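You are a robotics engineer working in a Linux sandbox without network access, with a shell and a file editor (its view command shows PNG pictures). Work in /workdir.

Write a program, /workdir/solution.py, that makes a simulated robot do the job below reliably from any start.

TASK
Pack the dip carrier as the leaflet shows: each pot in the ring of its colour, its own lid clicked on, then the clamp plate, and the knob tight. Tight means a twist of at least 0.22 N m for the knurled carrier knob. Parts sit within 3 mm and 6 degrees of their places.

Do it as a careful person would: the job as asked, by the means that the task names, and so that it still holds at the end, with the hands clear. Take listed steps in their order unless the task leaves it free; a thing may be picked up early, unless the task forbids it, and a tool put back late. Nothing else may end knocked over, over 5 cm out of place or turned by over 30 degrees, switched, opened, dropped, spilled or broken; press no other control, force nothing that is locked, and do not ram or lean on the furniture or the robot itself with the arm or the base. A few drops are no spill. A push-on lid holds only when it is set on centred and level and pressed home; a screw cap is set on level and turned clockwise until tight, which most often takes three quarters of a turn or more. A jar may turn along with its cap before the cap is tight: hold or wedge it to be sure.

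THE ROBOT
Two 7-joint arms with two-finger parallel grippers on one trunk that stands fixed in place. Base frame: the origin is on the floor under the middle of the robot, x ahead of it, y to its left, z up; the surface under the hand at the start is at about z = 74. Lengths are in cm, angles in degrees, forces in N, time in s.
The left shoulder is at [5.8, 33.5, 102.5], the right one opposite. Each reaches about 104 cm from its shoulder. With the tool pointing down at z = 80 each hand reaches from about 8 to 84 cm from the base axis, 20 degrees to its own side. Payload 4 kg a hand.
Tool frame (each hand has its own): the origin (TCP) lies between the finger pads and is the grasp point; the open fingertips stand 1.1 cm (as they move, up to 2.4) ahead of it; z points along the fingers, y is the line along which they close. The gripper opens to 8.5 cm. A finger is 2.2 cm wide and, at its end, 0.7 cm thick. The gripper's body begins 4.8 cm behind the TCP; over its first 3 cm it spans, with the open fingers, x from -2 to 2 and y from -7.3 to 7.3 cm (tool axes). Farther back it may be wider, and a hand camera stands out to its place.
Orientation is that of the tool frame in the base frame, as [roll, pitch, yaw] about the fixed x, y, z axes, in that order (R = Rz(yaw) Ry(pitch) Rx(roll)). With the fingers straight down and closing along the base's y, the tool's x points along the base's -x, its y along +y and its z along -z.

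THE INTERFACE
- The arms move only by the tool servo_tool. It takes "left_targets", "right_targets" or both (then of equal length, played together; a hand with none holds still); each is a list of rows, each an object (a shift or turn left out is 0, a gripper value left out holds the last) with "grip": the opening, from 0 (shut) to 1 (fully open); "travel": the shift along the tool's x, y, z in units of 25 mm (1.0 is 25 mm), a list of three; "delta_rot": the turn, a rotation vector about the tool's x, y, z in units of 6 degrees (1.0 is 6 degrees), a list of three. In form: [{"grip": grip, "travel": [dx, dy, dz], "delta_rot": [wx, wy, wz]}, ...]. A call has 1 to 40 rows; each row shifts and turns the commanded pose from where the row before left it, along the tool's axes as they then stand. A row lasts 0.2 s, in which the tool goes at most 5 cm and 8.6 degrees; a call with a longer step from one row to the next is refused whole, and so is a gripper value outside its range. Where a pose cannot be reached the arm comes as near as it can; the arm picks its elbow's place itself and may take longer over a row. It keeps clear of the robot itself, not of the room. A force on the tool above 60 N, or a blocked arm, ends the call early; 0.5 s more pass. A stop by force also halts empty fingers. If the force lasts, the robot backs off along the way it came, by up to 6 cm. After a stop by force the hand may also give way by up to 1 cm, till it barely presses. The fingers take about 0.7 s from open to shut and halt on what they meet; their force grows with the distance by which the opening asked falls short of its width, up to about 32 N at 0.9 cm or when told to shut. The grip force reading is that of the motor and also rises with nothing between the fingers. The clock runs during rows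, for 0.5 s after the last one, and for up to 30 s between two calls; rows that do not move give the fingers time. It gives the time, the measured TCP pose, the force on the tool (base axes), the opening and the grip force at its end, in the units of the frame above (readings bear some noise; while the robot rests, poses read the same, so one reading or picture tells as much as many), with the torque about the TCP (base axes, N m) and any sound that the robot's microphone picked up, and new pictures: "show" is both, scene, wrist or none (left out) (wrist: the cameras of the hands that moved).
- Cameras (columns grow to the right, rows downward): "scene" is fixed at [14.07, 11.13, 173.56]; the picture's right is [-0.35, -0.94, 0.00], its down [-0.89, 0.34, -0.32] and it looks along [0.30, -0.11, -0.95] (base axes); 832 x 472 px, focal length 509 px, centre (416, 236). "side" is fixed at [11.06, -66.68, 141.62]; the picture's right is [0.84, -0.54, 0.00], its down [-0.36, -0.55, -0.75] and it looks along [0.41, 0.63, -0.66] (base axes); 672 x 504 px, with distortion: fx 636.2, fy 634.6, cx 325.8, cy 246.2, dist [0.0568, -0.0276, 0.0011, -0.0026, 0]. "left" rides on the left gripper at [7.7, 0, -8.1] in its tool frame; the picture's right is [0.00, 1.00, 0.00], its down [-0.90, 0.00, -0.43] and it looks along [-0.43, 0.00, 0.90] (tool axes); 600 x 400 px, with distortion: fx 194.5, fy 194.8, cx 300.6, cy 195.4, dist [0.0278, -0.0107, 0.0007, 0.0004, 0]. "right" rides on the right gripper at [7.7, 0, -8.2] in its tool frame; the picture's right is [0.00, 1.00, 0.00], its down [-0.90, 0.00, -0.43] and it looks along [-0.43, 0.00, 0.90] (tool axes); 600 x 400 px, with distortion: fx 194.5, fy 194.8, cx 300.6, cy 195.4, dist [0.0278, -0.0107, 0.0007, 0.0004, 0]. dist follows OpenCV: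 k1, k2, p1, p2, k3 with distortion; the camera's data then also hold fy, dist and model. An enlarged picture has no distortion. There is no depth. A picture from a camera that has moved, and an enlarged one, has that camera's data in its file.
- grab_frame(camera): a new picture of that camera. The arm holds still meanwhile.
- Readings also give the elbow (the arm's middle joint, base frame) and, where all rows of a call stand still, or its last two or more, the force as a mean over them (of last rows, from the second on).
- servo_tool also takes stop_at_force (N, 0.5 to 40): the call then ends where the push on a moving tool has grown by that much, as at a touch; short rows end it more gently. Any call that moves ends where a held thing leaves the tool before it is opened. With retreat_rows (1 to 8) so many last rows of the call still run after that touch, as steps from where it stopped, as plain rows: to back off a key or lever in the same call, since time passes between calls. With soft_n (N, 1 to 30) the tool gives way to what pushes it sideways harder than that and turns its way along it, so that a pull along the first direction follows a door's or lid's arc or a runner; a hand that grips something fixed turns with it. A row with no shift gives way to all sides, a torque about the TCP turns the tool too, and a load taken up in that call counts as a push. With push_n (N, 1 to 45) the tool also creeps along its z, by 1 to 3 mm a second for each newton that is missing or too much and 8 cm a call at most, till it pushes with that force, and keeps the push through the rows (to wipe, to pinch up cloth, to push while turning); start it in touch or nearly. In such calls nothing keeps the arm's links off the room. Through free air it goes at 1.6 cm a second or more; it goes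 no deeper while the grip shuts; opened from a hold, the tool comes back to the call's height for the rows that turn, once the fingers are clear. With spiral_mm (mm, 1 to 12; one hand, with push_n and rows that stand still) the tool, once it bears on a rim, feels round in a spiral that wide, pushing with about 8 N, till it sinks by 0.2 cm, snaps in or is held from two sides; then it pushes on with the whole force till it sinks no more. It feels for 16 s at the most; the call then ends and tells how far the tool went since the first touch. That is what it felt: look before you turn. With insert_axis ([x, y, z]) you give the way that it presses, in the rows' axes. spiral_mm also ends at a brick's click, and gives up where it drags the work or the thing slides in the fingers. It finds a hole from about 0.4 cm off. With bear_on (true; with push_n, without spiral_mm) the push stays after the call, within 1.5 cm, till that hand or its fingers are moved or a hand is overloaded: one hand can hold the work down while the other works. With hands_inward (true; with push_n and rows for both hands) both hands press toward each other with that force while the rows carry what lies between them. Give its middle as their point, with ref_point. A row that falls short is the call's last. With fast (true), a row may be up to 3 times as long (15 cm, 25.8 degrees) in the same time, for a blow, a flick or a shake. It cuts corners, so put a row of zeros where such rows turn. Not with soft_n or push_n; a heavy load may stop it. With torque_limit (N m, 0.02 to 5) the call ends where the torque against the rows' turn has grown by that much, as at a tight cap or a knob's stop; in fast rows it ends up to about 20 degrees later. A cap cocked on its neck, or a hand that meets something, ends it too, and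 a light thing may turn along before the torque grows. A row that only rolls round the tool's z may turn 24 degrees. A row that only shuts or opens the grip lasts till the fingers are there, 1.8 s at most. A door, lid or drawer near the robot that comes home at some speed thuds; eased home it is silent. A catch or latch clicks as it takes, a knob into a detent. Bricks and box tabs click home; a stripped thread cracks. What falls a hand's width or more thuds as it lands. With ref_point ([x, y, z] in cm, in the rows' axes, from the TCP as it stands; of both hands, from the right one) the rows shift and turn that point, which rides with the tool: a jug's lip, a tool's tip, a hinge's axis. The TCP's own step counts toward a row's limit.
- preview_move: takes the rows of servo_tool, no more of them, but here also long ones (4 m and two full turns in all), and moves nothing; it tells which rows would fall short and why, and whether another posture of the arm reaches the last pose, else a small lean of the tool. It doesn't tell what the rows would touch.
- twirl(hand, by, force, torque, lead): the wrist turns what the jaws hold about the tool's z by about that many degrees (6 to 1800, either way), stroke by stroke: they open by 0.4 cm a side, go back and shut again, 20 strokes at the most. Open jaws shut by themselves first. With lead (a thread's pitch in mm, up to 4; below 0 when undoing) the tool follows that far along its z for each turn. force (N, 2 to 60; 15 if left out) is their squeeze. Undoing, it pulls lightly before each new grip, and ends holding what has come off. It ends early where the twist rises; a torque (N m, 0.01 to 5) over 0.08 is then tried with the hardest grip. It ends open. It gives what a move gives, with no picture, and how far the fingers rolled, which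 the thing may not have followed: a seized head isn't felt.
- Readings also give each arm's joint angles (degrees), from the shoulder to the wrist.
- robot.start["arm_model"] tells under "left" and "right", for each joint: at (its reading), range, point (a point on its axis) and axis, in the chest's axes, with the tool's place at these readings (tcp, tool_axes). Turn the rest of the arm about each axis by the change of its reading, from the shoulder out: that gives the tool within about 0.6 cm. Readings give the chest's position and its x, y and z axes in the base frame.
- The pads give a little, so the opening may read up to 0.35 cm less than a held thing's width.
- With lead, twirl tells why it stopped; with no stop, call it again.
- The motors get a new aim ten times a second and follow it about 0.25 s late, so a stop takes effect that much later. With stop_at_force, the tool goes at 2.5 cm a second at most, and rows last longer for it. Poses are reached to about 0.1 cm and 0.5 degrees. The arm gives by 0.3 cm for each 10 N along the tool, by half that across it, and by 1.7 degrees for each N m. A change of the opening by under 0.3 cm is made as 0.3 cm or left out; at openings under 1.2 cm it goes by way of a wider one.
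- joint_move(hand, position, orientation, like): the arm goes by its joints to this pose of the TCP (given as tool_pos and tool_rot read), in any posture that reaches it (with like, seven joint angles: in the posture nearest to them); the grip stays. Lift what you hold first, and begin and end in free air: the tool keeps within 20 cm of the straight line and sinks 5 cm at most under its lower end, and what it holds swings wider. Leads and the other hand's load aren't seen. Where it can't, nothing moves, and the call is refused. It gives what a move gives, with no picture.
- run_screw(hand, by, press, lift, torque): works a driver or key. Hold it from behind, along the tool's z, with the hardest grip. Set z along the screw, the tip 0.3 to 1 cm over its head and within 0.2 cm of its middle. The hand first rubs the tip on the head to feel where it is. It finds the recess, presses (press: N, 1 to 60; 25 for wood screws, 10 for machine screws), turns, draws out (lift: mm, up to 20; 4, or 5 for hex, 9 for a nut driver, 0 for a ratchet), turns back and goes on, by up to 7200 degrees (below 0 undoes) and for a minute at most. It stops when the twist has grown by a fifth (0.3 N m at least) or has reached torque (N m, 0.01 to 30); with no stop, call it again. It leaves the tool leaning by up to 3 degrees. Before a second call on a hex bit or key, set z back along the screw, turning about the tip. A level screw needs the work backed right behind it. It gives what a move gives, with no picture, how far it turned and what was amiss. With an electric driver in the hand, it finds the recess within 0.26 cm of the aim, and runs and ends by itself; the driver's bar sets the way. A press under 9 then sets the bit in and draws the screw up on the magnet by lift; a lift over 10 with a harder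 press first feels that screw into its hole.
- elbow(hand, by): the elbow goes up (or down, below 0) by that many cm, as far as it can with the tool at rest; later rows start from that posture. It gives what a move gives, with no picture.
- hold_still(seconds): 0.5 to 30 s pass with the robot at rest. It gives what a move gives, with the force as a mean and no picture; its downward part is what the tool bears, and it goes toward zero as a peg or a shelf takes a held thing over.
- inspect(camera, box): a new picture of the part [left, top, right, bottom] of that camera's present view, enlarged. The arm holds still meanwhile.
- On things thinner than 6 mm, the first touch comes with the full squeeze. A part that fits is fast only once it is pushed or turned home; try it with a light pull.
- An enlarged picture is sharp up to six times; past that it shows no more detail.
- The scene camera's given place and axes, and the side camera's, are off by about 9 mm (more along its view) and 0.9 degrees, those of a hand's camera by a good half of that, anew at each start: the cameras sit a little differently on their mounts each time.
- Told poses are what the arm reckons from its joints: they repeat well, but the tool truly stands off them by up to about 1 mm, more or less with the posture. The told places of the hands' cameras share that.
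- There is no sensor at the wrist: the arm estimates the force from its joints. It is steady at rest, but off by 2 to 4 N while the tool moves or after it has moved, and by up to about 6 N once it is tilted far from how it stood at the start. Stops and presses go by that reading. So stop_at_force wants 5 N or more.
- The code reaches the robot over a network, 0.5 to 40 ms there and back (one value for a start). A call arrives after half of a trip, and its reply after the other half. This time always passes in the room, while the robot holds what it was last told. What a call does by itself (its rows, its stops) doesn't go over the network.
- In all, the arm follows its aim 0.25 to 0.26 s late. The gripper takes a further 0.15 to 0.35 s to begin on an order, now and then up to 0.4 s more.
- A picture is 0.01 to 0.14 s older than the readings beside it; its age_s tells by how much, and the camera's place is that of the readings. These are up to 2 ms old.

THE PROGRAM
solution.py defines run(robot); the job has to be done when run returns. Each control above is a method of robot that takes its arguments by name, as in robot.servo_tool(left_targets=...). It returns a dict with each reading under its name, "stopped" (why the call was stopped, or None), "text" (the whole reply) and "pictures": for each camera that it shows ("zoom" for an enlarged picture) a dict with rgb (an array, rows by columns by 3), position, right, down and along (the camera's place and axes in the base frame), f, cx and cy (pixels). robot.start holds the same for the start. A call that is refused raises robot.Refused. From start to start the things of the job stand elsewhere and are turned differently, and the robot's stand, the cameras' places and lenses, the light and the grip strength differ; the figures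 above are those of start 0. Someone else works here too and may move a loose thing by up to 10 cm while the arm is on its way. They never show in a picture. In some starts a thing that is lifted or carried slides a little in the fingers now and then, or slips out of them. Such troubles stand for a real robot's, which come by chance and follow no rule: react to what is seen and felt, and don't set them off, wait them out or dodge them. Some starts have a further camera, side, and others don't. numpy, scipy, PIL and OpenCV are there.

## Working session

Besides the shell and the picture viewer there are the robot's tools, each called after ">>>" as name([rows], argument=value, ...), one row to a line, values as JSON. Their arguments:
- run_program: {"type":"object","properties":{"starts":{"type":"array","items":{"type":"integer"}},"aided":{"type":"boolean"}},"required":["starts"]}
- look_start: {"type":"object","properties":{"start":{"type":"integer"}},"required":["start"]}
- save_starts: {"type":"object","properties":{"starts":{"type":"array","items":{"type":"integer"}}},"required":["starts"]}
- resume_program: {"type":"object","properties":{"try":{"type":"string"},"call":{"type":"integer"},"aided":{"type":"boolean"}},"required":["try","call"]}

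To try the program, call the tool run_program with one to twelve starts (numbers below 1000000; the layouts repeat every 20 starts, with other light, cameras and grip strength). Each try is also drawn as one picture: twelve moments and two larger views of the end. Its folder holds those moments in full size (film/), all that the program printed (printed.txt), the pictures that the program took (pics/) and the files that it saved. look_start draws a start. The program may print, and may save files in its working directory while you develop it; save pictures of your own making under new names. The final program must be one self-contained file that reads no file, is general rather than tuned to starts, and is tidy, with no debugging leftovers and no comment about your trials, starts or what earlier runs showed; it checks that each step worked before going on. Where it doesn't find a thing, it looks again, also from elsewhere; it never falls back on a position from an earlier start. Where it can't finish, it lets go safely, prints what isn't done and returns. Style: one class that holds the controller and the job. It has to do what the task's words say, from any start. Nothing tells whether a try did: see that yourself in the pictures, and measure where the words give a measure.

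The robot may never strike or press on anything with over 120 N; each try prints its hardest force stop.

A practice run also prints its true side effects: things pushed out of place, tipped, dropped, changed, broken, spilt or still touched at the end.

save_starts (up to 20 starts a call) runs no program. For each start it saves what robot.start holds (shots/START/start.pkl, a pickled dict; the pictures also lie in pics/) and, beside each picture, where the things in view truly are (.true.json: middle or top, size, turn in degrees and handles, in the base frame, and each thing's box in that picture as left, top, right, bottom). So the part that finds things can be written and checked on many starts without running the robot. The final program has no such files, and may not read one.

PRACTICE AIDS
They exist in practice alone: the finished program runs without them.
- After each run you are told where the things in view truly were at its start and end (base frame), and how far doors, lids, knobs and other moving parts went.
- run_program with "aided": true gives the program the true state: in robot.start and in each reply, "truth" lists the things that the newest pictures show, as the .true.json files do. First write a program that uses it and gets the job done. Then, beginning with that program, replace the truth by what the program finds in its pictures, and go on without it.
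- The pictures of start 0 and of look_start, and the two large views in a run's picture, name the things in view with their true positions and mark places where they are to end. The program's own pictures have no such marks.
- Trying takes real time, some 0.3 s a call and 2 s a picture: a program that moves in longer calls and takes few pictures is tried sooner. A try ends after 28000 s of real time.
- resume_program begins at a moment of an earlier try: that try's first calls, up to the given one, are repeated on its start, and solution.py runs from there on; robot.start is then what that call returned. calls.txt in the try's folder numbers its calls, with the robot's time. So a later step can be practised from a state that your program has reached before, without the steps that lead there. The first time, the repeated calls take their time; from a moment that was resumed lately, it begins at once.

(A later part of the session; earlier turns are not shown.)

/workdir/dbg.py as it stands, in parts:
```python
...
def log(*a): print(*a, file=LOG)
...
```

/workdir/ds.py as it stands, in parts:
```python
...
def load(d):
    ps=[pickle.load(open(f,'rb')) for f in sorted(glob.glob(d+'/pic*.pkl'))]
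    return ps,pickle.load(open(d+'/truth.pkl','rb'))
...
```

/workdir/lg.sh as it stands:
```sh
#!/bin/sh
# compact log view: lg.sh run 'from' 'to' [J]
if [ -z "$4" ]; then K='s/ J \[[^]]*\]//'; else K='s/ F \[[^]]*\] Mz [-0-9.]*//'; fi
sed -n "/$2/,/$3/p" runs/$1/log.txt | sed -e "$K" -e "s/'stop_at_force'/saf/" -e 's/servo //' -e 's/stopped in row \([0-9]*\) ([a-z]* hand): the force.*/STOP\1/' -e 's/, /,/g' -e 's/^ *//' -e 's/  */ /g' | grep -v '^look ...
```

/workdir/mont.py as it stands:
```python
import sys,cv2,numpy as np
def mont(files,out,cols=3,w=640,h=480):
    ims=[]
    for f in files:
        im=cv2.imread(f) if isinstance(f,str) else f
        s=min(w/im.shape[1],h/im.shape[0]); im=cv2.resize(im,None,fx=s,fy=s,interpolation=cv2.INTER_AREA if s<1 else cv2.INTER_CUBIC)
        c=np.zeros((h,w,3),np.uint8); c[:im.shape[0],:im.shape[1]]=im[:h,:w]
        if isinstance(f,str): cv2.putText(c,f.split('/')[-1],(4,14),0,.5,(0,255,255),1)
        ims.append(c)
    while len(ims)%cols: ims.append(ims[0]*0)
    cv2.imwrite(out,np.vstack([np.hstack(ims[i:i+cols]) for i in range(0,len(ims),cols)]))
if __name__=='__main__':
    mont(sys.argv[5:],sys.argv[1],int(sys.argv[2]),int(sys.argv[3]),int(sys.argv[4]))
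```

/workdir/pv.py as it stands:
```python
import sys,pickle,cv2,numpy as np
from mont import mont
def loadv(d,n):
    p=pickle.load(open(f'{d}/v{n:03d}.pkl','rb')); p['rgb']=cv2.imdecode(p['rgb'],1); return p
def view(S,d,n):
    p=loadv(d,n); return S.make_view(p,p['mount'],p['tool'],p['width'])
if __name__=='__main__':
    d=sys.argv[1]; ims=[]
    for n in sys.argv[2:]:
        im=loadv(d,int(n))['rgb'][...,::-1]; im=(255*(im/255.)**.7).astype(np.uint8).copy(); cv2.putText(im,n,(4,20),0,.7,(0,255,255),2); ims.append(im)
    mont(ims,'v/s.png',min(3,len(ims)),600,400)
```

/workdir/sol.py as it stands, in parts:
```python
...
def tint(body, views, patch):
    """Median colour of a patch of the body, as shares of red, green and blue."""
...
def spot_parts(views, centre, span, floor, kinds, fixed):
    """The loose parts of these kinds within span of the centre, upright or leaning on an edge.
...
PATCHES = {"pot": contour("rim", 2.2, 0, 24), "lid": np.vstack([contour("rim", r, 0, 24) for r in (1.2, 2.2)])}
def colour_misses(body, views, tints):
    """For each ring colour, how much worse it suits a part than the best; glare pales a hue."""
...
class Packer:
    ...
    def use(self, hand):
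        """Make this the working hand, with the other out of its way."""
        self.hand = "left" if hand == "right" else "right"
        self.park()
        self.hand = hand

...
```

View /workdir/runs/017_start16/film.png

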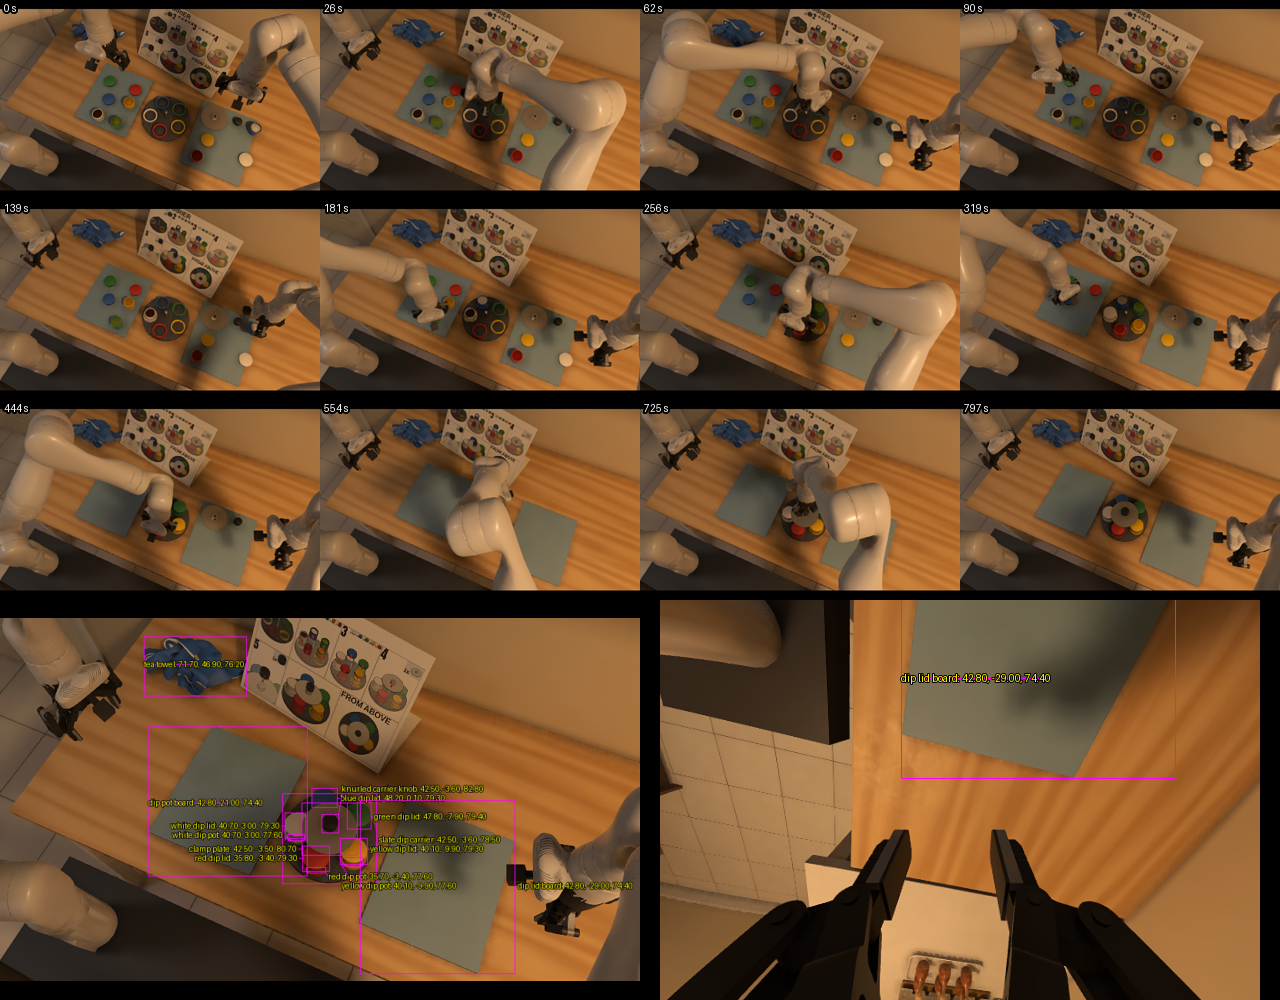

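```bash
cd /workdir && ./lg.sh 017_start16 "> tighten" "> press_lids" | head -82 | tail -24 | cut -c1-150; ./lg.sh 017_start16 "> tighten" "> press_lids" J | head -82 | tail -14 | cut -c1-150; echo; ./lg.sh 017_start18 "> tighten" "> press_lids" | tail -32 | cut -c1-150
```

```text
#371 r n28 {'torque_limit': 0.32} t 688.2 [42.84,-4.04,84.68] [179.6,-0.1,-52.8] F [1.9,-2.5,0.6] Mz 0.15 w 3.36 [ 0.09 -0.18 -0.01] 
#372 r n4 t 689.5 [42.82,-4.04,84.67] [179.6,-0.3,-64.6] F [2.6,-4.7,-1.1] Mz -0.01 w 3.36 [ 0.07 -0.18 -0.02] 
#373 r n1 g0.54 t 691.0 [42.82,-4.04,84.67] [179.6,-0.3,-64.7] F [-0.2,0.0,-1.0] Mz -0.03 w 4.64 [ 0.07 -0.18 -0.02] 
STROKE 216 0.02 
#374 r n31 t 697.8 [42.66,-3.7,84.69] [179.9,0.1,152.1] F [0.1,-0.1,-0.2] Mz 0.14 w 4.64 [-0.09 0.16 -0.08] 
#375 r n1 g0.00 t 699.1 [42.57,-3.87,84.74] [-179.8,0.0,152.0] F [-2.0,-1.9,1.2] Mz 0.15 w 3.36 [-0.18 -0.01 -0.03] 
#376 r n28 {'torque_limit': 0.32} t 705.2 [42.92,-4.17,84.67] [-179.7,-0.2,-52.2] F [2.5,-5.5,0.4] Mz 0.19 w 3.36 [ 0.17 -0.31 -0.02] 
#377 r n4 t 706.5 [42.54,-3.78,84.68] [-179.7,-0.4,-64.3] F [1.8,-8.6,-0.2] Mz 0.06 w 3.36 [-0.21 0.08 -0.01] 
#378 r n1 g0.54 t 708.0 [42.53,-3.78,84.68] [-179.7,-0.4,-64.3] F [0.0,-1.5,-0.3] Mz 0.05 w 4.61 [-0.22 0.08 -0.01] 
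STROKE 216 0.01 
#379 r n31 t 714.7 [42.72,-3.5,84.76] [179.8,-0.5,151.9] F [0.0,-0.3,0.5] Mz 0.19 w 4.61 [-0.03 0.36 -0.01] 
#380 r n3 t 715.9 [42.79,-3.81,84.76] [-179.9,-0.1,151.9] F [-0.4,0.1,0.4] Mz 0.1 w 4.61 [ 0.04 0.05 -0.01] 
#381 r n1 g0.00 t 717.2 [42.82,-3.78,84.76] [-180.0,-0.2,151.9] F [0.4,1.7,0.4] Mz 0.11 w 3.36 [ 0.07 0.08 -0.01] 
#382 r n28 {'torque_limit': 0.32} t 720.4 [42.48,-3.97,84.74] [-179.9,0.0,92.9] F [-1.2,0.0,0.2] Mz -0.18 w 3.36 [-0.27 -0.11 0.05] stopped in row 10 
#383 r n4 t 721.7 [42.42,-3.96,84.75] [-179.7,0.3,82.1] F [-5.9,-2.3,2.9] Mz 0.25 w 3.36 [-0.33 -0.1 0.06] 
#384 r n1 g0.54 t 723.8 [42.41,-3.97,84.75] [-179.8,0.3,82.0] F [0.8,0.7,0.1] Mz 0.0 w 4.56 [-0.34 -0.11 0.06] 
STROKE 216 0.25 
#385 r n5 t 725.3 [43.03,-3.76,84.65] [179.9,-0.6,64.4] F [-2.8,0.9,0.5] Mz 0.02 w 4.56 [ 0.28 0.1 -0.06] 
#386 r n3 t 726.4 [42.83,-3.85,84.75] [179.9,0.1,64.4] F [-1.4,0.4,0.1] Mz -0.02 w 4.56 [0.08 0.01 0.04] 
#387 r n1 g0.00 t 727.8 [42.44,-3.62,84.82] [-179.5,0.5,64.7] F [-6.2,1.7,1.2] Mz 0.1 w 3.36 [-0.31 0.24 0.11] 
#388 r n5 {'torque_limit': 0.32} t 729.0 [42.42,-3.61,84.81] [-179.6,0.3,53.1] F [0.0,-0.1,1.2] Mz 0.0 w 3.36 [-0.33 0.25 0.12] stopped in row 3 (righ
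#389 r n4 t 730.3 [42.39,-3.65,84.79] [-179.2,0.5,42.7] F [-6.5,4.0,2.1] Mz 0.64 w 3.39 [-0.36 0.21 0.1 ] 
#390 r n1 g0.54 t 731.8 [42.39,-3.65,84.79] [-179.3,0.5,42.7] F [-0.2,0.5,0.1] Mz 0.16 w 4.61 [-0.36 0.21 0.1 ] 
STROKE 42 0.48 
#379 r n31 t 714.7 [42.72,-3.5,84.76] [179.8,-0.5,151.9] w 4.61 J [22,38,-25,97,19,50,97] [-0.03 0.36 -0.01] 
#380 r n3 t 715.9 [42.79,-3.81,84.76] [-179.9,-0.1,151.9] w 4.61 J [22,38,-25,97,20,50,96] [ 0.04 0.05 -0.01] 
#381 r n1 g0.00 t 717.2 [42.82,-3.78,84.76] [-180.0,-0.2,151.9] w 3.36 J [22,38,-25,97,20,50,96] [ 0.07 0.08 -0.01] 
#382 r n28 {'torque_limit': 0.32} t 720.4 [42.48,-3.97,84.74] [-179.9,0.0,92.9] w 3.36 J [33,35,-8,99,6,47,49] [-0.27 -0.11 0.05] stopped in row 10 (r
#383 r n4 t 721.7 [42.42,-3.96,84.75] [-179.7,0.3,82.1] w 3.36 J [35,35,-5,98,4,48,40] [-0.33 -0.1 0.06] 
#384 r n1 g0.54 t 723.8 [42.41,-3.97,84.75] [-179.8,0.3,82.0] w 4.56 J [35,35,-5,98,4,47,40] [-0.34 -0.11 0.06] 
STROKE 216 0.25 
#385 r n5 t 725.3 [43.03,-3.76,84.65] [179.9,-0.6,64.4] w 4.56 J [37,35,-1,98,0,46,26] [ 0.28 0.1 -0.06] 
#386 r n3 t 726.4 [42.83,-3.85,84.75] [179.9,0.1,64.4] w 4.56 J [38,35,-1,98,1,47,26] [0.08 0.01 0.04] 
#387 r n1 g0.00 t 727.8 [42.44,-3.62,84.82] [-179.5,0.5,64.7] w 3.36 J [38,35,-1,98,0,48,26] [-0.31 0.24 0.11] 
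#388 r n5 {'torque_limit': 0.32} t 729.0 [42.42,-3.61,84.81] [-179.6,0.3,53.1] w 3.36 J [40,35,2,98,-2,48,16] [-0.33 0.25 0.12] stopped in row 3 (righ
#389 r n4 t 730.3 [42.39,-3.65,84.79] [-179.2,0.5,42.7] w 3.39 J [41,35,4,98,-4,48,8] [-0.36 0.21 0.1 ] 
#390 r n1 g0.54 t 731.8 [42.39,-3.65,84.79] [-179.3,0.5,42.7] w 4.61 J [41,35,4,98,-4,48,8] [-0.36 0.21 0.1 ] 
STROKE 42 0.48 

STROKE 216 0.09 
#403 r n13 t 752.6 [49.46,-4.1,84.8] [-179.9,0.0,147.2] F [0.7,0.7,0.8] Mz -0.01 w 4.64 [-0.05 -0.03 0.08] 
#404 r n1 g0.00 t 754.2 [49.47,-4.09,84.82] [180.0,0.0,147.2] F [1.7,1.9,0.6] Mz 0.02 w 3.39 [-0.04 -0.02 0.1 ] 
#405 r n28 {'torque_limit': 0.32} t 757.2 [49.52,-4.08,84.8] [-180.0,0.1,101.2] F [0.7,0.7,0.8] Mz -0.15 w 3.33 [ 0.01 -0.01 0.16] stopped in row 7 (r
#406 r n4 t 758.5 [49.53,-3.99,84.77] [-180.0,0.1,90.1] F [0.9,2.7,1.4] Mz -0.13 w 3.39 [0.02 0.08 0.13] {'heard': 'snap,snap,snap'}
#407 r n1 g0.54 t 759.6 [49.52,-4.09,84.63] [180.0,0.1,89.5] F [0.2,1.4,0.8] Mz -0.23 w 4.61 [ 0.01 -0.02 -0.01] 
STROKE 216 0.10 pop,pop,popsnap,snap,snap
#408 r n6 t 761.4 [49.51,-4.04,84.66] [-179.8,0.1,60.1] F [0.0,0.7,0.6] Mz -0.17 w 4.61 [0. 0.03 0. ] 
#409 r n1 g0.00 t 762.5 [49.58,-4.09,84.68] [-179.9,0.0,60.0] F [0.7,-0.3,1.2] Mz -0.19 w 3.39 [ 0.07 -0.02 0.02] 
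#410 r n5 {'torque_limit': 0.32} t 763.3 [49.6,-4.06,84.67] [179.9,0.0,58.6] F [0.1,1.3,1.6] Mz -0.25 w 3.39 [0.09 0.01 0.03] stopped in row 2 (right 
#411 r n4 t 764.6 [49.58,-4.11,84.67] [179.9,-0.1,47.1] F [4.5,-1.2,0.3] Mz -0.11 w 3.36 [ 0.07 -0.04 0.03] 
#412 r n1 g0.54 t 765.7 [49.46,-4.1,84.69] [179.9,-0.1,47.0] F [0.4,1.0,-0.2] Mz -0.08 w 4.56 [-0.05 -0.03 0.05] 
STROKE 42 -0.03 pop,pop,popsnap,snap,snap
#413 r n16 t 769.5 [49.49,-4.13,84.78] [179.8,-0.1,147.5] F [0.1,0.5,0.4] Mz -0.23 w 4.56 [-0.02 -0.06 0.06] 
#414 r n1 g0.00 t 770.6 [49.48,-4.13,84.79] [179.8,-0.1,147.5] F [-0.8,-0.9,1.8] Mz -0.23 w 3.39 [-0.03 -0.06 0.07] 
#415 r n28 {'torque_limit': 0.32} t 771.4 [49.49,-4.14,84.78] [179.9,-0.1,145.5] F [-0.3,0.8,0.7] Mz -0.33 w 3.39 [-0.02 -0.07 0.14] stopped in row 2 
#416 r n4 t 772.7 [49.5,-4.12,84.75] [-179.9,0.0,134.1] F [-0.5,-0.6,2.5] Mz 0.07 w 3.36 [-0.01 -0.05 0.11] 
#417 r n1 g0.54 t 773.8 [49.52,-4.09,84.63] [179.7,-0.2,134.1] F [-0.2,0.4,1.5] Mz 0.01 w 4.64 [ 0.01 -0.02 -0.01] 
STROKE 216 0.06 pop,pop,popsnap,snap,snap
#418 r n4 t 775.1 [49.51,-4.04,84.74] [179.9,0.0,147.5] F [-1.0,0.3,0.9] Mz -0.09 w 4.64 [0. 0.03 0.02] 
#419 r n1 g0.00 t 776.8 [49.5,-4.1,84.75] [-180.0,0.0,147.5] F [-1.1,-0.3,1.0] Mz -0.16 w 3.39 [-0.01 -0.03 0.03] 
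#420 r n28 {'torque_limit': 0.32} t 777.6 [49.51,-4.09,84.74] [-179.7,0.1,143.5] F [-1.3,0.4,0.6] Mz -0.46 w 3.36 [ 0. -0.02 0.1 ] stopped in row 2 (r
#421 r n4 t 779.0 [49.51,-4.07,84.73] [-179.7,0.1,132.8] F [-1.8,0.6,1.9] Mz 0.3 w 3.36 [0. 0. 0.09] 
#422 r n1 g0.54 t 780.5 [49.51,-4.07,84.73] [-179.7,0.1,132.8] F [-0.6,0.7,0.2] Mz -0.06 w 4.64 [0. 0. 0.09] 
STROKE 216 0.36 pop,pop,popsnap,snap,snap
#423 r n12 t 783.4 [49.46,-4.09,84.57] [-179.9,0.2,59.2] F [0.5,-0.7,0.8] Mz -0.14 w 4.64 [-0.05 -0.02 -0.09] 
#424 r n1 g0.00 t 784.5 [49.53,-4.15,84.57] [-179.9,-0.1,59.2] F [0.6,-2.3,0.8] Mz -0.34 w 3.39 [ 0.02 -0.08 -0.09] 
#425 r n5 {'torque_limit': 0.32} t 785.5 [49.59,-4.08,84.56] [-179.9,-0.1,54.8] F [0.4,-0.8,0.9] Mz -0.44 w 3.36 [ 0.08 -0.01 -0.08] stopped in row 3 
#426 r n4 t 786.8 [49.56,-4.12,84.56] [-180.0,-0.1,44.1] F [2.7,-0.1,-0.4] Mz 0.62 w 3.36 [ 0.05 -0.05 -0.08] 
#427 r n1 g0.54 t 788.9 [49.56,-4.12,84.57] [-180.0,-0.1,44.1] F [0.0,1.4,0.1] Mz 0.17 w 4.64 [ 0.05 -0.05 -0.07] 
STROKE 42 0.45 pop,pop,popsnap,snap,snap
> press_lids_again (after call 427)
```

```bash
cd /workdir && for r in 11 12 13 14 16 8 9; do echo "== $r"; ./lg.sh 017_start$r "> pack" "> tighten" | awk '/^> pack/{k=$3} /^> sight/{s=1;n=0} /^> (on_seat|click)/{s=0} s&&/saf: 7/{n++; if(n==1) first=$0; if(n==2) print k, first; if(n>=2) print k,$0}' | cut -c1-150; done; python3 - <<'EOF'
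import re
L=open('/workdir/runs/017_start14/log.txt').read().split('\n')
s=''.join('S' if 'stopped in' in l else '.' for l in L if 'torque_limit' in l); print(s)
EOF
```

```text
== 11
('plate',None) #299 r n27 {saf: 7} t 488.7 [54.15,6.1,84.29] [-179.9,0.0,141.0] F [1.4,-1.1,1.0] Mz -0.02 w 2.61 [0.04 0.04 1.6 ] STOP19
('plate',None) #302 r n15 {saf: 7} t 493.1 [54.14,6.07,84.29] [179.7,0.1,141.3] F [1.5,-0.9,0.7] Mz 0.03 w 2.61 [0.03 0.01 1.6 ] STOP8
('plate',None) #306 r n15 {saf: 7} t 500.0 [54.06,6.09,82.86] [179.8,0.2,141.3] F [0.4,-1.0,-0.3] Mz -0.13 w 2.61 [-0.01 -0.01 0.17] 
== 12
('plate',None) #312 r n27 {saf: 7} t 507.6 [41.35,-3.79,84.2] [179.9,-0.1,141.7] F [-0.8,-1.0,2.1] Mz 0.15 w 2.59 [0.06 0.02 1.71] STOP18
('plate',None) #314 r n16 {saf: 7} t 512.4 [41.31,-3.78,82.76] [-180.0,0.3,141.7] F [-1.7,-0.8,4.9] Mz -0.05 w 2.59 [0.02 0.03 0.27] 
== 13
('lid','white') #197 r n9 {saf: 7} t 333.5 [41.1,7.85,81.52] [179.6,-4.0,164.0] F [0.2,-1.9,-1.5] Mz -0.05 w 5.48 [ 0.04 -0.01 0.3 ] STOP9
('lid','white') #199 r n6 {saf: 7} t 336.4 [41.07,7.86,81.26] [179.6,-4.0,164.0] F [-0.5,0.3,-1.4] Mz 0.04 w 5.48 [ 0.01 -0. 0.04] 
== 14
('pot','white') #73 l n15 {saf: 7} t 118.7 [52.05,12.06,80.22] [180.0,-0.1,-126.9] F [-0.1,0.7,0.1] Mz -0.09 w 4.68 [ 0.06 -0.03 1.19] STOP10
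('pot','white') #75 l n12 {saf: 7} t 122.7 [51.98,12.09,79.26] [179.9,0.0,-126.9] F [-1.6,1.1,5.6] Mz 0.14 w 4.68 [-0.01 -0. 0.23] 
== 16
('plate',None) #297 r n27 {saf: 7} t 489.2 [42.86,-3.99,84.13] [179.9,0.0,134.7] F [-0.1,0.6,0.7] Mz 0.2 w 2.56 [ 0.08 -0.01 1.61] STOP18
('plate',None) #302 r n15 {saf: 7} t 497.2 [42.8,-3.89,82.77] [-179.9,0.1,134.7] F [0.2,-1.1,0.4] Mz 0.12 w 2.56 [0.02 0.09 0.25] STOP15
== 8
('plate',None) #331 r n27 {saf: 7} t 547.0 [42.1,6.06,84.15] [-179.9,0.1,149.4] F [-2.3,-2.0,0.5] Mz 0.05 w 2.56 [ 0.07 -0. 1.66] STOP19
('plate',None) #333 r n15 {saf: 7} t 549.9 [42.03,5.98,84.16] [-179.9,0.1,149.4] F [-2.9,-2.6,0.2] Mz 0.04 w 2.56 [ 0. -0.08 1.67] STOP6
('plate',None) #337 r n15 {saf: 7} t 556.7 [42.03,6.1,82.72] [-179.9,0.1,149.9] F [-3.2,-1.5,3.9] Mz -0.09 w 2.56 [0.05 0. 0.23] 
== 9
('plate',None) #295 r n27 {saf: 7} t 486.1 [47.12,-3.91,84.22] [179.7,0.1,137.5] F [0.3,0.1,1.5] Mz 0.08 w 2.6 [0.07 0.02 1.73] STOP19
('plate',None) #297 r n16 {saf: 7} t 490.9 [47.05,-3.96,82.79] [-179.9,0.0,137.5] F [-0.4,0.4,1.4] Mz 0.04 w 2.6 [-0. -0.03 0.3 ] STOP16
..........S..SSSSSSSSSSSSSSSSSSSSSSSSSSSSSSSSSSSSSSSSSSSSSSSSSSSSSSSSSSSSSSSSSSSSSSSSSSSSSSSSS.SSSSSSSSSSSSSS.SSSSSSSSSSSSSSSSSSSS.SSSSSSSSSSSSSSSSSSSSSSSSSSSSSSSSSSSSSSS.SSS.SSSSSS.SSSSSSSSSSSSS.S.SS..SSSSSSS.SSSSSS
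```

```bash
cd /workdir && for r in 18 8 12 13; do echo "== $r"; ./lg.sh 017_start$r "> survey" "> tighten" | grep -v '^#' | awk '/PLAN/{if(p&&!c){print buf}; buf=""; p=1; c=0} /> carry/{c=1} {buf=buf"\n"$0}' | cut -c1-120 | head -24; done; ./lg.sh 017_start13 "> survey" "> pack" | grep -v '^#' | cut -c1-100 | head -70
```

```text
== 18

PLAN plate [ 56.56 -23.54 76.48] t0.7 s0.74 right lean 0 twist 78 d 52.5 clear 4.3 cpu 0.0
fit plate [ 56.51 -23.58 76.47] t0.1 s0.87 d [-0.04 -0.04 -0.02] pics [59]
fit plate [ 56.51 -23.58 76.46] t0.0 s0.87 d [-0. -0. -0.] pics [59]
fit plate [ 56.51 -23.58 76.47] t0.1 s0.49 d [0. 0. 0.01] pics [59,60]
> survey ('plate',None) (after call 289)
spot knob [ 51.3 -41.11 77.3 ] t1.0 s0.84
spot plate [ 50.91 -25.41 76.48] t0.2 s0.80
== 8

PLAN blue pot [ 23.99 -26.45 78.03] t2.4 s0.58 right lean 16 twist 42 d 28.0 clear 9.0 cpu 0.2
fit blue pot [ 23.98 -26.53 77.84] t5.4 s0.76 d [-0.01 -0.08 -0.19] pics [27]
fit blue pot [ 23.97 -26.53 77.81] t4.4 s0.44 d [-0.01 0. -0.03] pics [27,28]
> survey ('pot','blue') (after call 96)
spot lid [ 40.67 -10.12 75.84] t1.1 s0.81
spot knob [ 51.28 -29.48 77.16] t1.1 s0.79
spot lid [ 43.89 -26.78 75.89] t0.6 s0.74
spot pot [ 24.56 -29.46 77.99] t2.1 s0.56
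spot pot [26.58 -9.19 78.19] t18.2 s0.49
== 12

PLAN green lid [49.81 23.14 75.9 ] t1.0 s0.78 left lean 0 twist 78 d 46.1 clear 4.2 cpu 0.1
fit green lid [49.82 23.13 75.92] t0.4 s0.89 d [ 0. -0.01 0.01] pics [47]
fit green lid [49.82 23.13 75.91] t0.0 s0.89 d [-0. 0. -0.01] pics [47]
fit green lid [49.82 23.13 75.9 ] t0.3 s0.48 d [ 0. 0. -0.01] pics [47,48]
> survey ('lid','green') (after call 209)
spot lid [49.83 14.16 75.91] t1.9 s0.91
spot lid [40.18 22.05 75.96] t1.8 s0.78
spot knob [64.76 41.79 76.57] t43.7 s0.40
spot knob [68.45 36.83 76.5 ] t36.3 s0.38
== 13
> survey (44,-27) ('pot','white') (after call 37)
spot lid [ 40.7 -16.06 75.82] t0.7 s0.82
spot pot [ 28.34 -17.1 78.72] t0.3 s0.78
spot knob [ 43.21 -34.9 77.3 ] t1.4 s0.75
spot lid [ 30.09 -35.64 75.91] t1.1 s0.75
spot plate [ 51.51 -18.53 76.5 ] t0.5 s0.72
spot pot [ 53.62 -38.11 78.48] t18.8 s0.67
> survey (44,27) ('pot','blue') (after call 47)
spot lid [48.97 17.81 75.87] t1.9 s0.83
spot lid [39.94 29.85 75.92] t1.7 s0.77
spot lid [52.01 30.89 75.95] t1.2 s0.74
spot pot [40.37 21.53 78.83] t0.3 s0.66
spot pot [31.67 18.97 78.84] t1.0 s0.60
spot pot [30.87 30.77 78.8 ] t1.6 s0.59
> survey (31,-25) ('pot','blue') (after call 57)
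spot knob [ 43.18 -34.82 77.36] t1.5 s0.80
spot lid [ 40.7 -16. 75.84] t1.3 s0.80
spot plate [ 51.55 -18.47 76.52] t0.7 s0.71
spot lid [ 30.1 -35.59 75.9 ] t0.9 s0.70
spot pot [ 53.53 -37.99 78.6 ] t19.1 s0.63
spot pot [ 28.39 -17.06 78.77] t0.2 s0.59
> survey (54,-30) ('pot','blue') (after call 67)
spot lid [ 40.67 -16.11 75.83] t2.0 s0.83
spot lid [ 30.05 -35.69 75.85] t1.2 s0.78
spot plate [ 51.5 -18.53 76.44] t0.5 s0.77
spot knob [ 43.2 -34.97 77.27] t2.1 s0.71
spot pot [ 53.58 -38.14 78.5 ] t18.8 s0.66
> survey (31,25) ('pot','blue') (after call 76)
spot lid [48.99 17.78 75.88] t2.0 s0.82
spot lid [39.96 29.82 75.9 ] t0.8 s0.80
spot lid [52.02 30.84 75.95] t1.2 s0.80
spot pot [40.41 21.5 78.76] t0.3 s0.68
spot pot [30.97 30.78 78.88] t1.1 s0.63
spot pot [31.64 18.94 78.79] t0.7 s0.62
> pack ('pot','white') (after call 86)
```

```bash
cd /workdir && cat > t10.py <<'EOF'
import sol as S, pv, numpy as np, pickle,glob,re,sys
np.set_printoptions(precision=2,suppress=True,linewidth=200)
d='runs/'+sys.argv[1]; st=pickle.load(open(sorted(glob.glob(d+'/state*.pkl'),key=lambda f:int(re.findall(r'state(\d+)',f)[0]))[0],'rb'))
print(st['tints'])
for first,c in [(11,(44,-27)),(15,(44,27)),(19,(31,-25)),(23,(54,-30)),(27,(31,25))]:
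    views=[pv.view(S,d,n) for n in range(first,first+4)]; hand=pv.loadv(d,first)['hand']
    for b in S.spot_parts(views,c,27,74.4,['pot'],[st['carrier']]):
        m=S.colour_misses(b,views,st['tints'][hand]); print(first,b.pos,round(b.score,2),np.array(list(m.values())), S.tint(b,views,S.PATCHES['pot']))
EOF
python3 t10.py 017_start13; python3 pv.py runs/017_start13 11 12 15 16 17 18; grep -A3 "PLAN.*pot" runs/017_start13/log.txt | grep PLAN
```

```text
{'right': array([[0.43, 0.33, 0.24],
       [0.26, 0.32, 0.42],
       [0.34, 0.48, 0.19],
       [0.6 , 0.36, 0.04],
       [0.72, 0.17, 0.1 ]]), 'left': array([[0.42, 0.33, 0.26],
       [0.26, 0.31, 0.43],
       [0.32, 0.49, 0.19],
       [0.59, 0.36, 0.04],
       [0.71, 0.18, 0.11]])}
11 [ 28.35 -17.1   78.72] 0.78 [0.36 0.52 0.44 0.24 0.  ] [0.68 0.2  0.13]
11 [ 53.63 -38.12  78.46] 0.67 [0.   0.1  0.12 0.25 0.26] [0.42 0.31 0.26]
15 [40.38 21.53 78.82] 0.66 [0.23 0.41 0.23 0.   0.18] [0.52 0.35 0.12]
15 [31.67 18.97 78.85] 0.6 [0.15 0.24 0.   0.26 0.37] [0.35 0.43 0.22]
15 [30.89 30.78 78.83] 0.59 [0.   0.15 0.13 0.25 0.28] [0.41 0.33 0.26]
19 [ 53.62 -38.03  78.51] 0.63 [0.   0.11 0.12 0.25 0.26] [0.42 0.31 0.26]
19 [ 28.39 -17.06  78.78] 0.59 [0.33 0.5  0.41 0.22 0.  ] [0.66 0.21 0.13]
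23 [ 53.59 -38.14  78.5 ] 0.66 [0.   0.07 0.11 0.25 0.26] [0.41 0.31 0.27]
27 [40.41 21.5  78.75] 0.68 [0.25 0.43 0.24 0.   0.19] [0.53 0.35 0.12]
27 [30.99 30.77 78.88] 0.63 [0.   0.13 0.12 0.26 0.28] [0.4  0.33 0.27]
27 [31.64 18.94 78.8 ] 0.62 [0.15 0.24 0.   0.26 0.38] [0.34 0.43 0.22]
  PLAN white pot [30.97 30.78 78.88] t1.1 s0.63 left lean 0 twist 78 d 26.5 clear 2.4 cpu 0.0
  PLAN blue pot [ 53.58 -38.14  78.5 ] t18.8 s0.66 right lean 0 twist 84 d 50.3 clear 4.4 cpu 0.0
  PLAN green pot [31.64 18.94 78.79] t0.7 s0.62 left lean 0 twist 78 d 30.2 clear 4.2 cpu 0.0
  PLAN yellow pot [40.41 21.5  78.76] t0.3 s0.68 left lean 0 twist 78 d 37.4 clear 2.6 cpu 0.0
  PLAN red pot [ 28.39 -17.06  78.77] t0.2 s0.59 right lean 0 twist 78 d 28.8 clear 6.0 cpu 0.0
```

View /workdir/v/s.png

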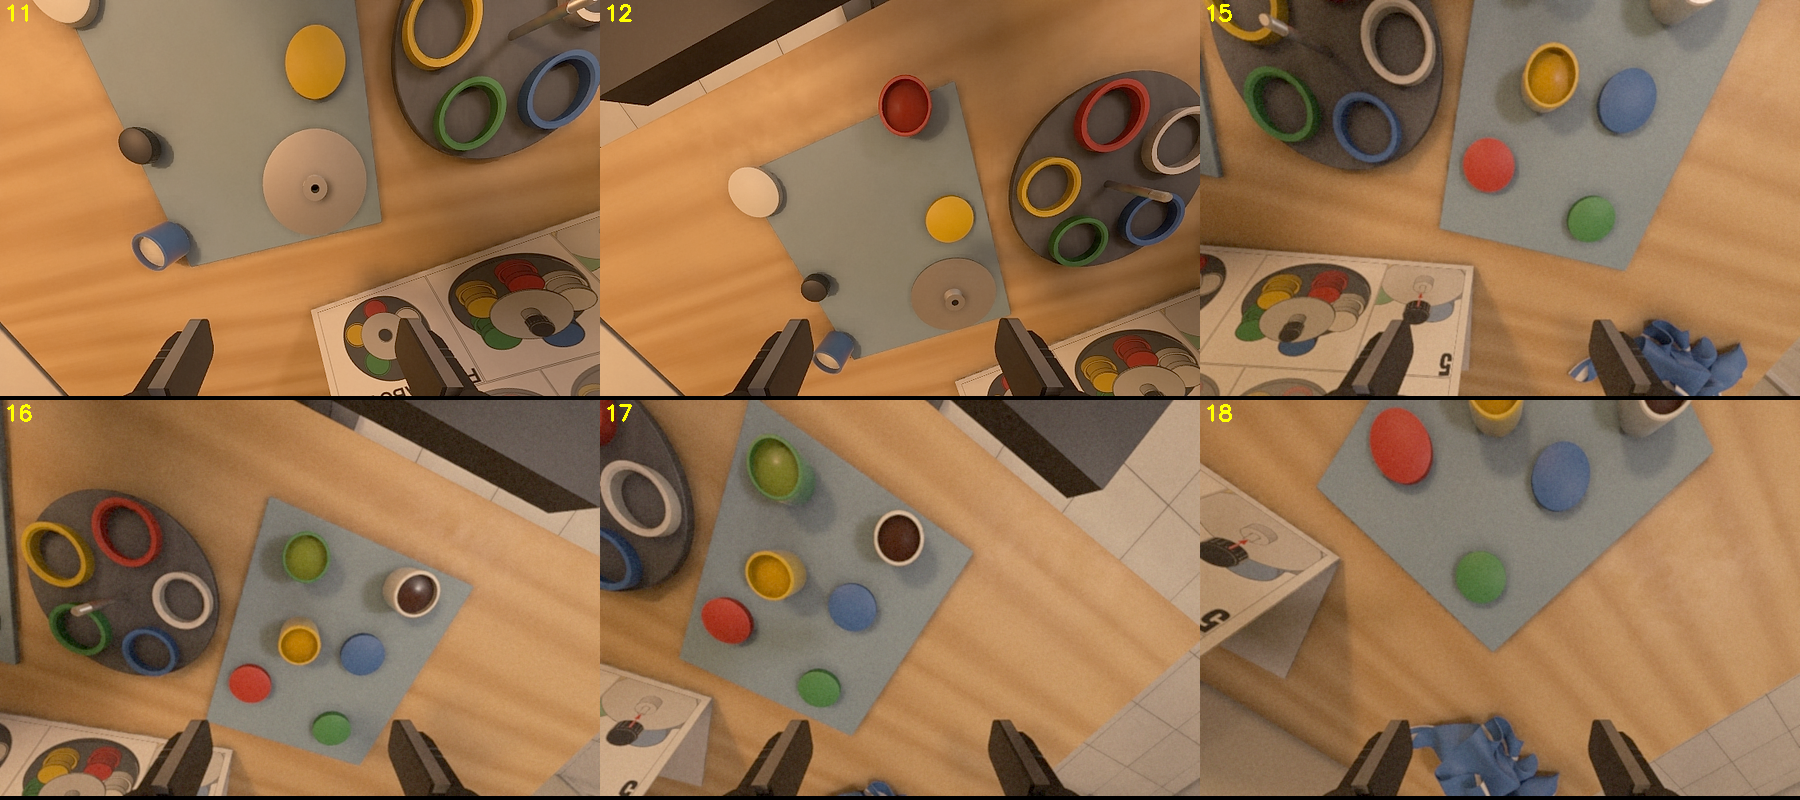

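```bash
cd /workdir && cat c1.py; head -c 600 all.txt
```

```text
import sys,glob,re,pickle,numpy as np,pv,sol as S,os
# collects colour samples of pots and lids (from the logs' fits) with true colours
lay={}
for l in open('all.txt'):
    if l.startswith('=='): st=int(l.split()[2]); lay[st]=[]; continue
    m=re.match(r'\s+(\w+) dip (pot|lid) \[(.*?)\]',l)
    if m: lay[st].append((m[1],m[2],np.array(eval(m[3]))))
out=[]
for d in sys.argv[1:]:
    st=int(d.split('start')[1])%20; L=open(d+'/log.txt').read().split('\n')
    states=sorted(glob.glob(d+'/state*.pkl'),key=lambda f:int(re.findall(r'state(\d+)',f)[0]))
    sys.modules['__main__'].Record=S.Record
    tints=pickle.load(open(states[0],'rb'))['tints']
    looks=[];jobs=[];seen=set()
    for l in L:
        m=re.match(r'\s+look (\d+)',l)
        if m: looks.append(int(m[1]))
        if l.startswith('> carry'): pass
        m=re.match(r'\s+(spot|fit) (\w*) (pot|lid) \[(.*?)\] t(\S+) s(\S+)(.*pics (.*))?',l)
        if m:
            pos=np.array(m[4].split(),float); ns=tuple(looks[-4:]) if m[1]=='spot' else tuple(eval(m[8]))
            t=[x for x in lay[st] if x[1]==m[3] and S.flat_distance(x[2],pos)<1.2 and pos[2]<79]
            if t and float(m[6])>.5 and (t[0][0],m[3],ns) not in seen and sum(1 for s in seen if s[:2]==(t[0][0],m[3]))<7:
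                seen.add((t[0][0],m[3],ns)); jobs.append((t[0][0],m[3],pos,ns,float(m[5])))
    cache={}
    for c,k,pos,ns,tilt in jobs:
        for n in ns:
            if n not in cache:
                if len(cache)>12: cache.clear()
                cache[n]=pv.view(S,d,n); cache[n].hand=pv.loadv(d,n)['hand']
        vs=[pv.view(S,d,n) if n not in cache else cache[n] for n in ns]; hand=pv.loadv(d,ns[0])['hand']
        b=S.make_body(k,pos)
        if tilt>8:
            b=max((S.fit(S.make_body(k,pos,S.turn(tilt*np.array([np.cos(h),np.sin(h),0]))),vs,(.3,.3,.3,8,8,0),.4) for h in np.radians([0,90,180,270])),key=lambda b:b.score)
        per=[]
        for patch in S.PATCHES[k]:
            pp=[]
            for v in vs:
                pts,_,keep=S.outline(b,v.eye,patch); px=S.project(v,pts); keep&=S.in_frame(v,px)&~S.hidden(pts,v.eye,v.fingers)
                pp.append(S.sample(v.rgb,px[None])[0][keep])
            per.append(pp)
        out.append(dict(run=d[5:],c=c,k=k,ns=ns,per=per,tints=tints[hand],hand=hand))
pickle.dump(out,open('col.pkl','wb')); print(len(out))
== start 0 [48.23, 25.08, 99.36] [179.9, 0.2, 180.0] [42.88, -16.55, 106.75] [180.0, 0.0, 180.0] [-0.01, 0.01, 102.47] ['scene', 'right', 'left', 'side'] [ 14.07  11.13 173.56]
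    slate dip carrier [43.4, 0.9, 78.5] [20.6, 20.6, 8.9] 1.0 [74.0, 82.9] {}
    red dip pot [33.2, -17.3, 76.8] [4.7, 4.7, 4.0] 67.0 [74.8, 78.8] {}
    yellow dip pot [45.4, 21.1, 76.8] [4.7, 4.7, 4.0] 92.0 [74.8, 78.8] {}
    green dip pot [38.3, 18.6, 76.8] [4.7, 4.7, 4.0] 64.0 [74.8, 78.8] {}
    blue dip pot [44.6, -33.4, 76.8] [4.7, 4.7, 4.0] -136.0 [74.8, 78.8] {}
    white dip pot [36.1, 29.8, 76.8] [4.7, 4.7,
```

```bash
cd /workdir && sed -e "s/for patch in S.PATCHES\[k\]:/for patch in PP[k]:/" -e "s/^out=\[\]/out=[]; PP={'pot':[S.contour('rim',2.2,0,24),S.contour('well',2.05,-0.35,20),np.vstack([S.contour('foot',2.35,z,12) for z in (-0.8,-1.6,-2.4)])],'lid':[S.PATCHES['lid']]}/" c1.py > c3.py && time python3 c3.py runs/015_* runs/016_* runs/017_* && cat > c4.py <<'EOF'
import pickle,numpy as np,sol as S,collections
D=pickle.load(open('col.pkl','rb')); np.set_printoptions(precision=2,suppress=True,linewidth=200)
W=np.exp(2j*np.pi*np.arange(3)/3)
def hue(sh,t): b=sh/t[0]; return b@W/b.sum(-1)
import matplotlib; matplotlib.use('Agg'); import matplotlib.pyplot as plt
fig,ax=plt.subplots(2,4,figsize=(18,9))
for r in D:
    t=r['tints']
    for j,per in enumerate(r['per']):
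        x=np.vstack(per)+2
        if len(x)<4: continue
        h=hue(np.median(x/x.sum(1,keepdims=True),0),t)
        ax[int(len(r['ns'])!=4),j if r['k']=='pot' else 3].plot(h.real,h.imag,'.',color={'white':'k','yellow':'orange'}.get(r['c'],r['c']))
for a in ax.flat: a.grid(); a.set_xlim(-.4,.7); a.set_ylim(-.4,.5)
plt.tight_layout(); plt.savefig('v/s.png',dpi=80)
EOF
python3 c4.py
```

```text
Traceback (most recent call last):
  File "/workdir/c3.py", line 13, in <module>
    tints=pickle.load(open(states[0],'rb'))['tints']
                           ~~~~~~^^^
IndexError: list index out of range

real	0m2.718s
user	0m2.771s
sys	0m0.120s
python3.13: can't open file '/workdir/c4.py': [Errno 2] No such file or directory
```

```bash
cd /workdir && sed -i "s/^    sys.modules\['__main__'\].Record=S.Record/    if not states: continue/" c3.py && time python3 c3.py runs/015_* runs/016_* runs/017_* ; cat > c4.py <<'EOF'
import pickle,numpy as np,sol as S,collections,cv2
D=pickle.load(open('col.pkl','rb')); np.set_printoptions(precision=2,suppress=True,linewidth=200)
W=np.exp(2j*np.pi*np.arange(3)/3)
def hue(sh,t): b=sh/t[0]; return b@W/b.sum(-1)
im=np.full((800,1600,3),255,np.uint8)
for i in range(2):
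  for j in range(4):
    cv2.line(im,(j*400+160,i*400),(j*400+160,i*400+400),(200,200,200)); cv2.line(im,(j*400,i*400+220),(j*400+400,i*400+220),(200,200,200)); cv2.rectangle(im,(j*400,i*400),(j*400+400,i*400+400),(0,0,0))
    cv2.circle(im,(j*400+160,i*400+220),40,(200,200,200))
    cv2.putText(im,['rim','well','wall','lid'][j]+[' survey',' close'][i],(j*400+5,i*400+20),0,.6,(0,0,0))
C=dict(white=(0,0,0),blue=(255,0,0),green=(0,160,0),yellow=(0,170,255),red=(0,0,255))
for r in D:
    t=r['tints']
    for j,per in enumerate(r['per']):
        x=np.vstack(per)+2
        if len(x)<4: continue
        h=hue(np.median(x/x.sum(1,keepdims=True),0),t)
        i,j=int(len(r['ns'])!=4),j if r['k']=='pot' else 3
        cv2.circle(im,(int(j*400+160+400*h.real),int(i*400+220-400*h.imag)),2,C[r['c']],-1)
cv2.imwrite('v/s.png',im)
EOF
python3 c4.py
```

```text
804
real	0m31.707s
user	0m30.511s
sys	0m0.766s
```

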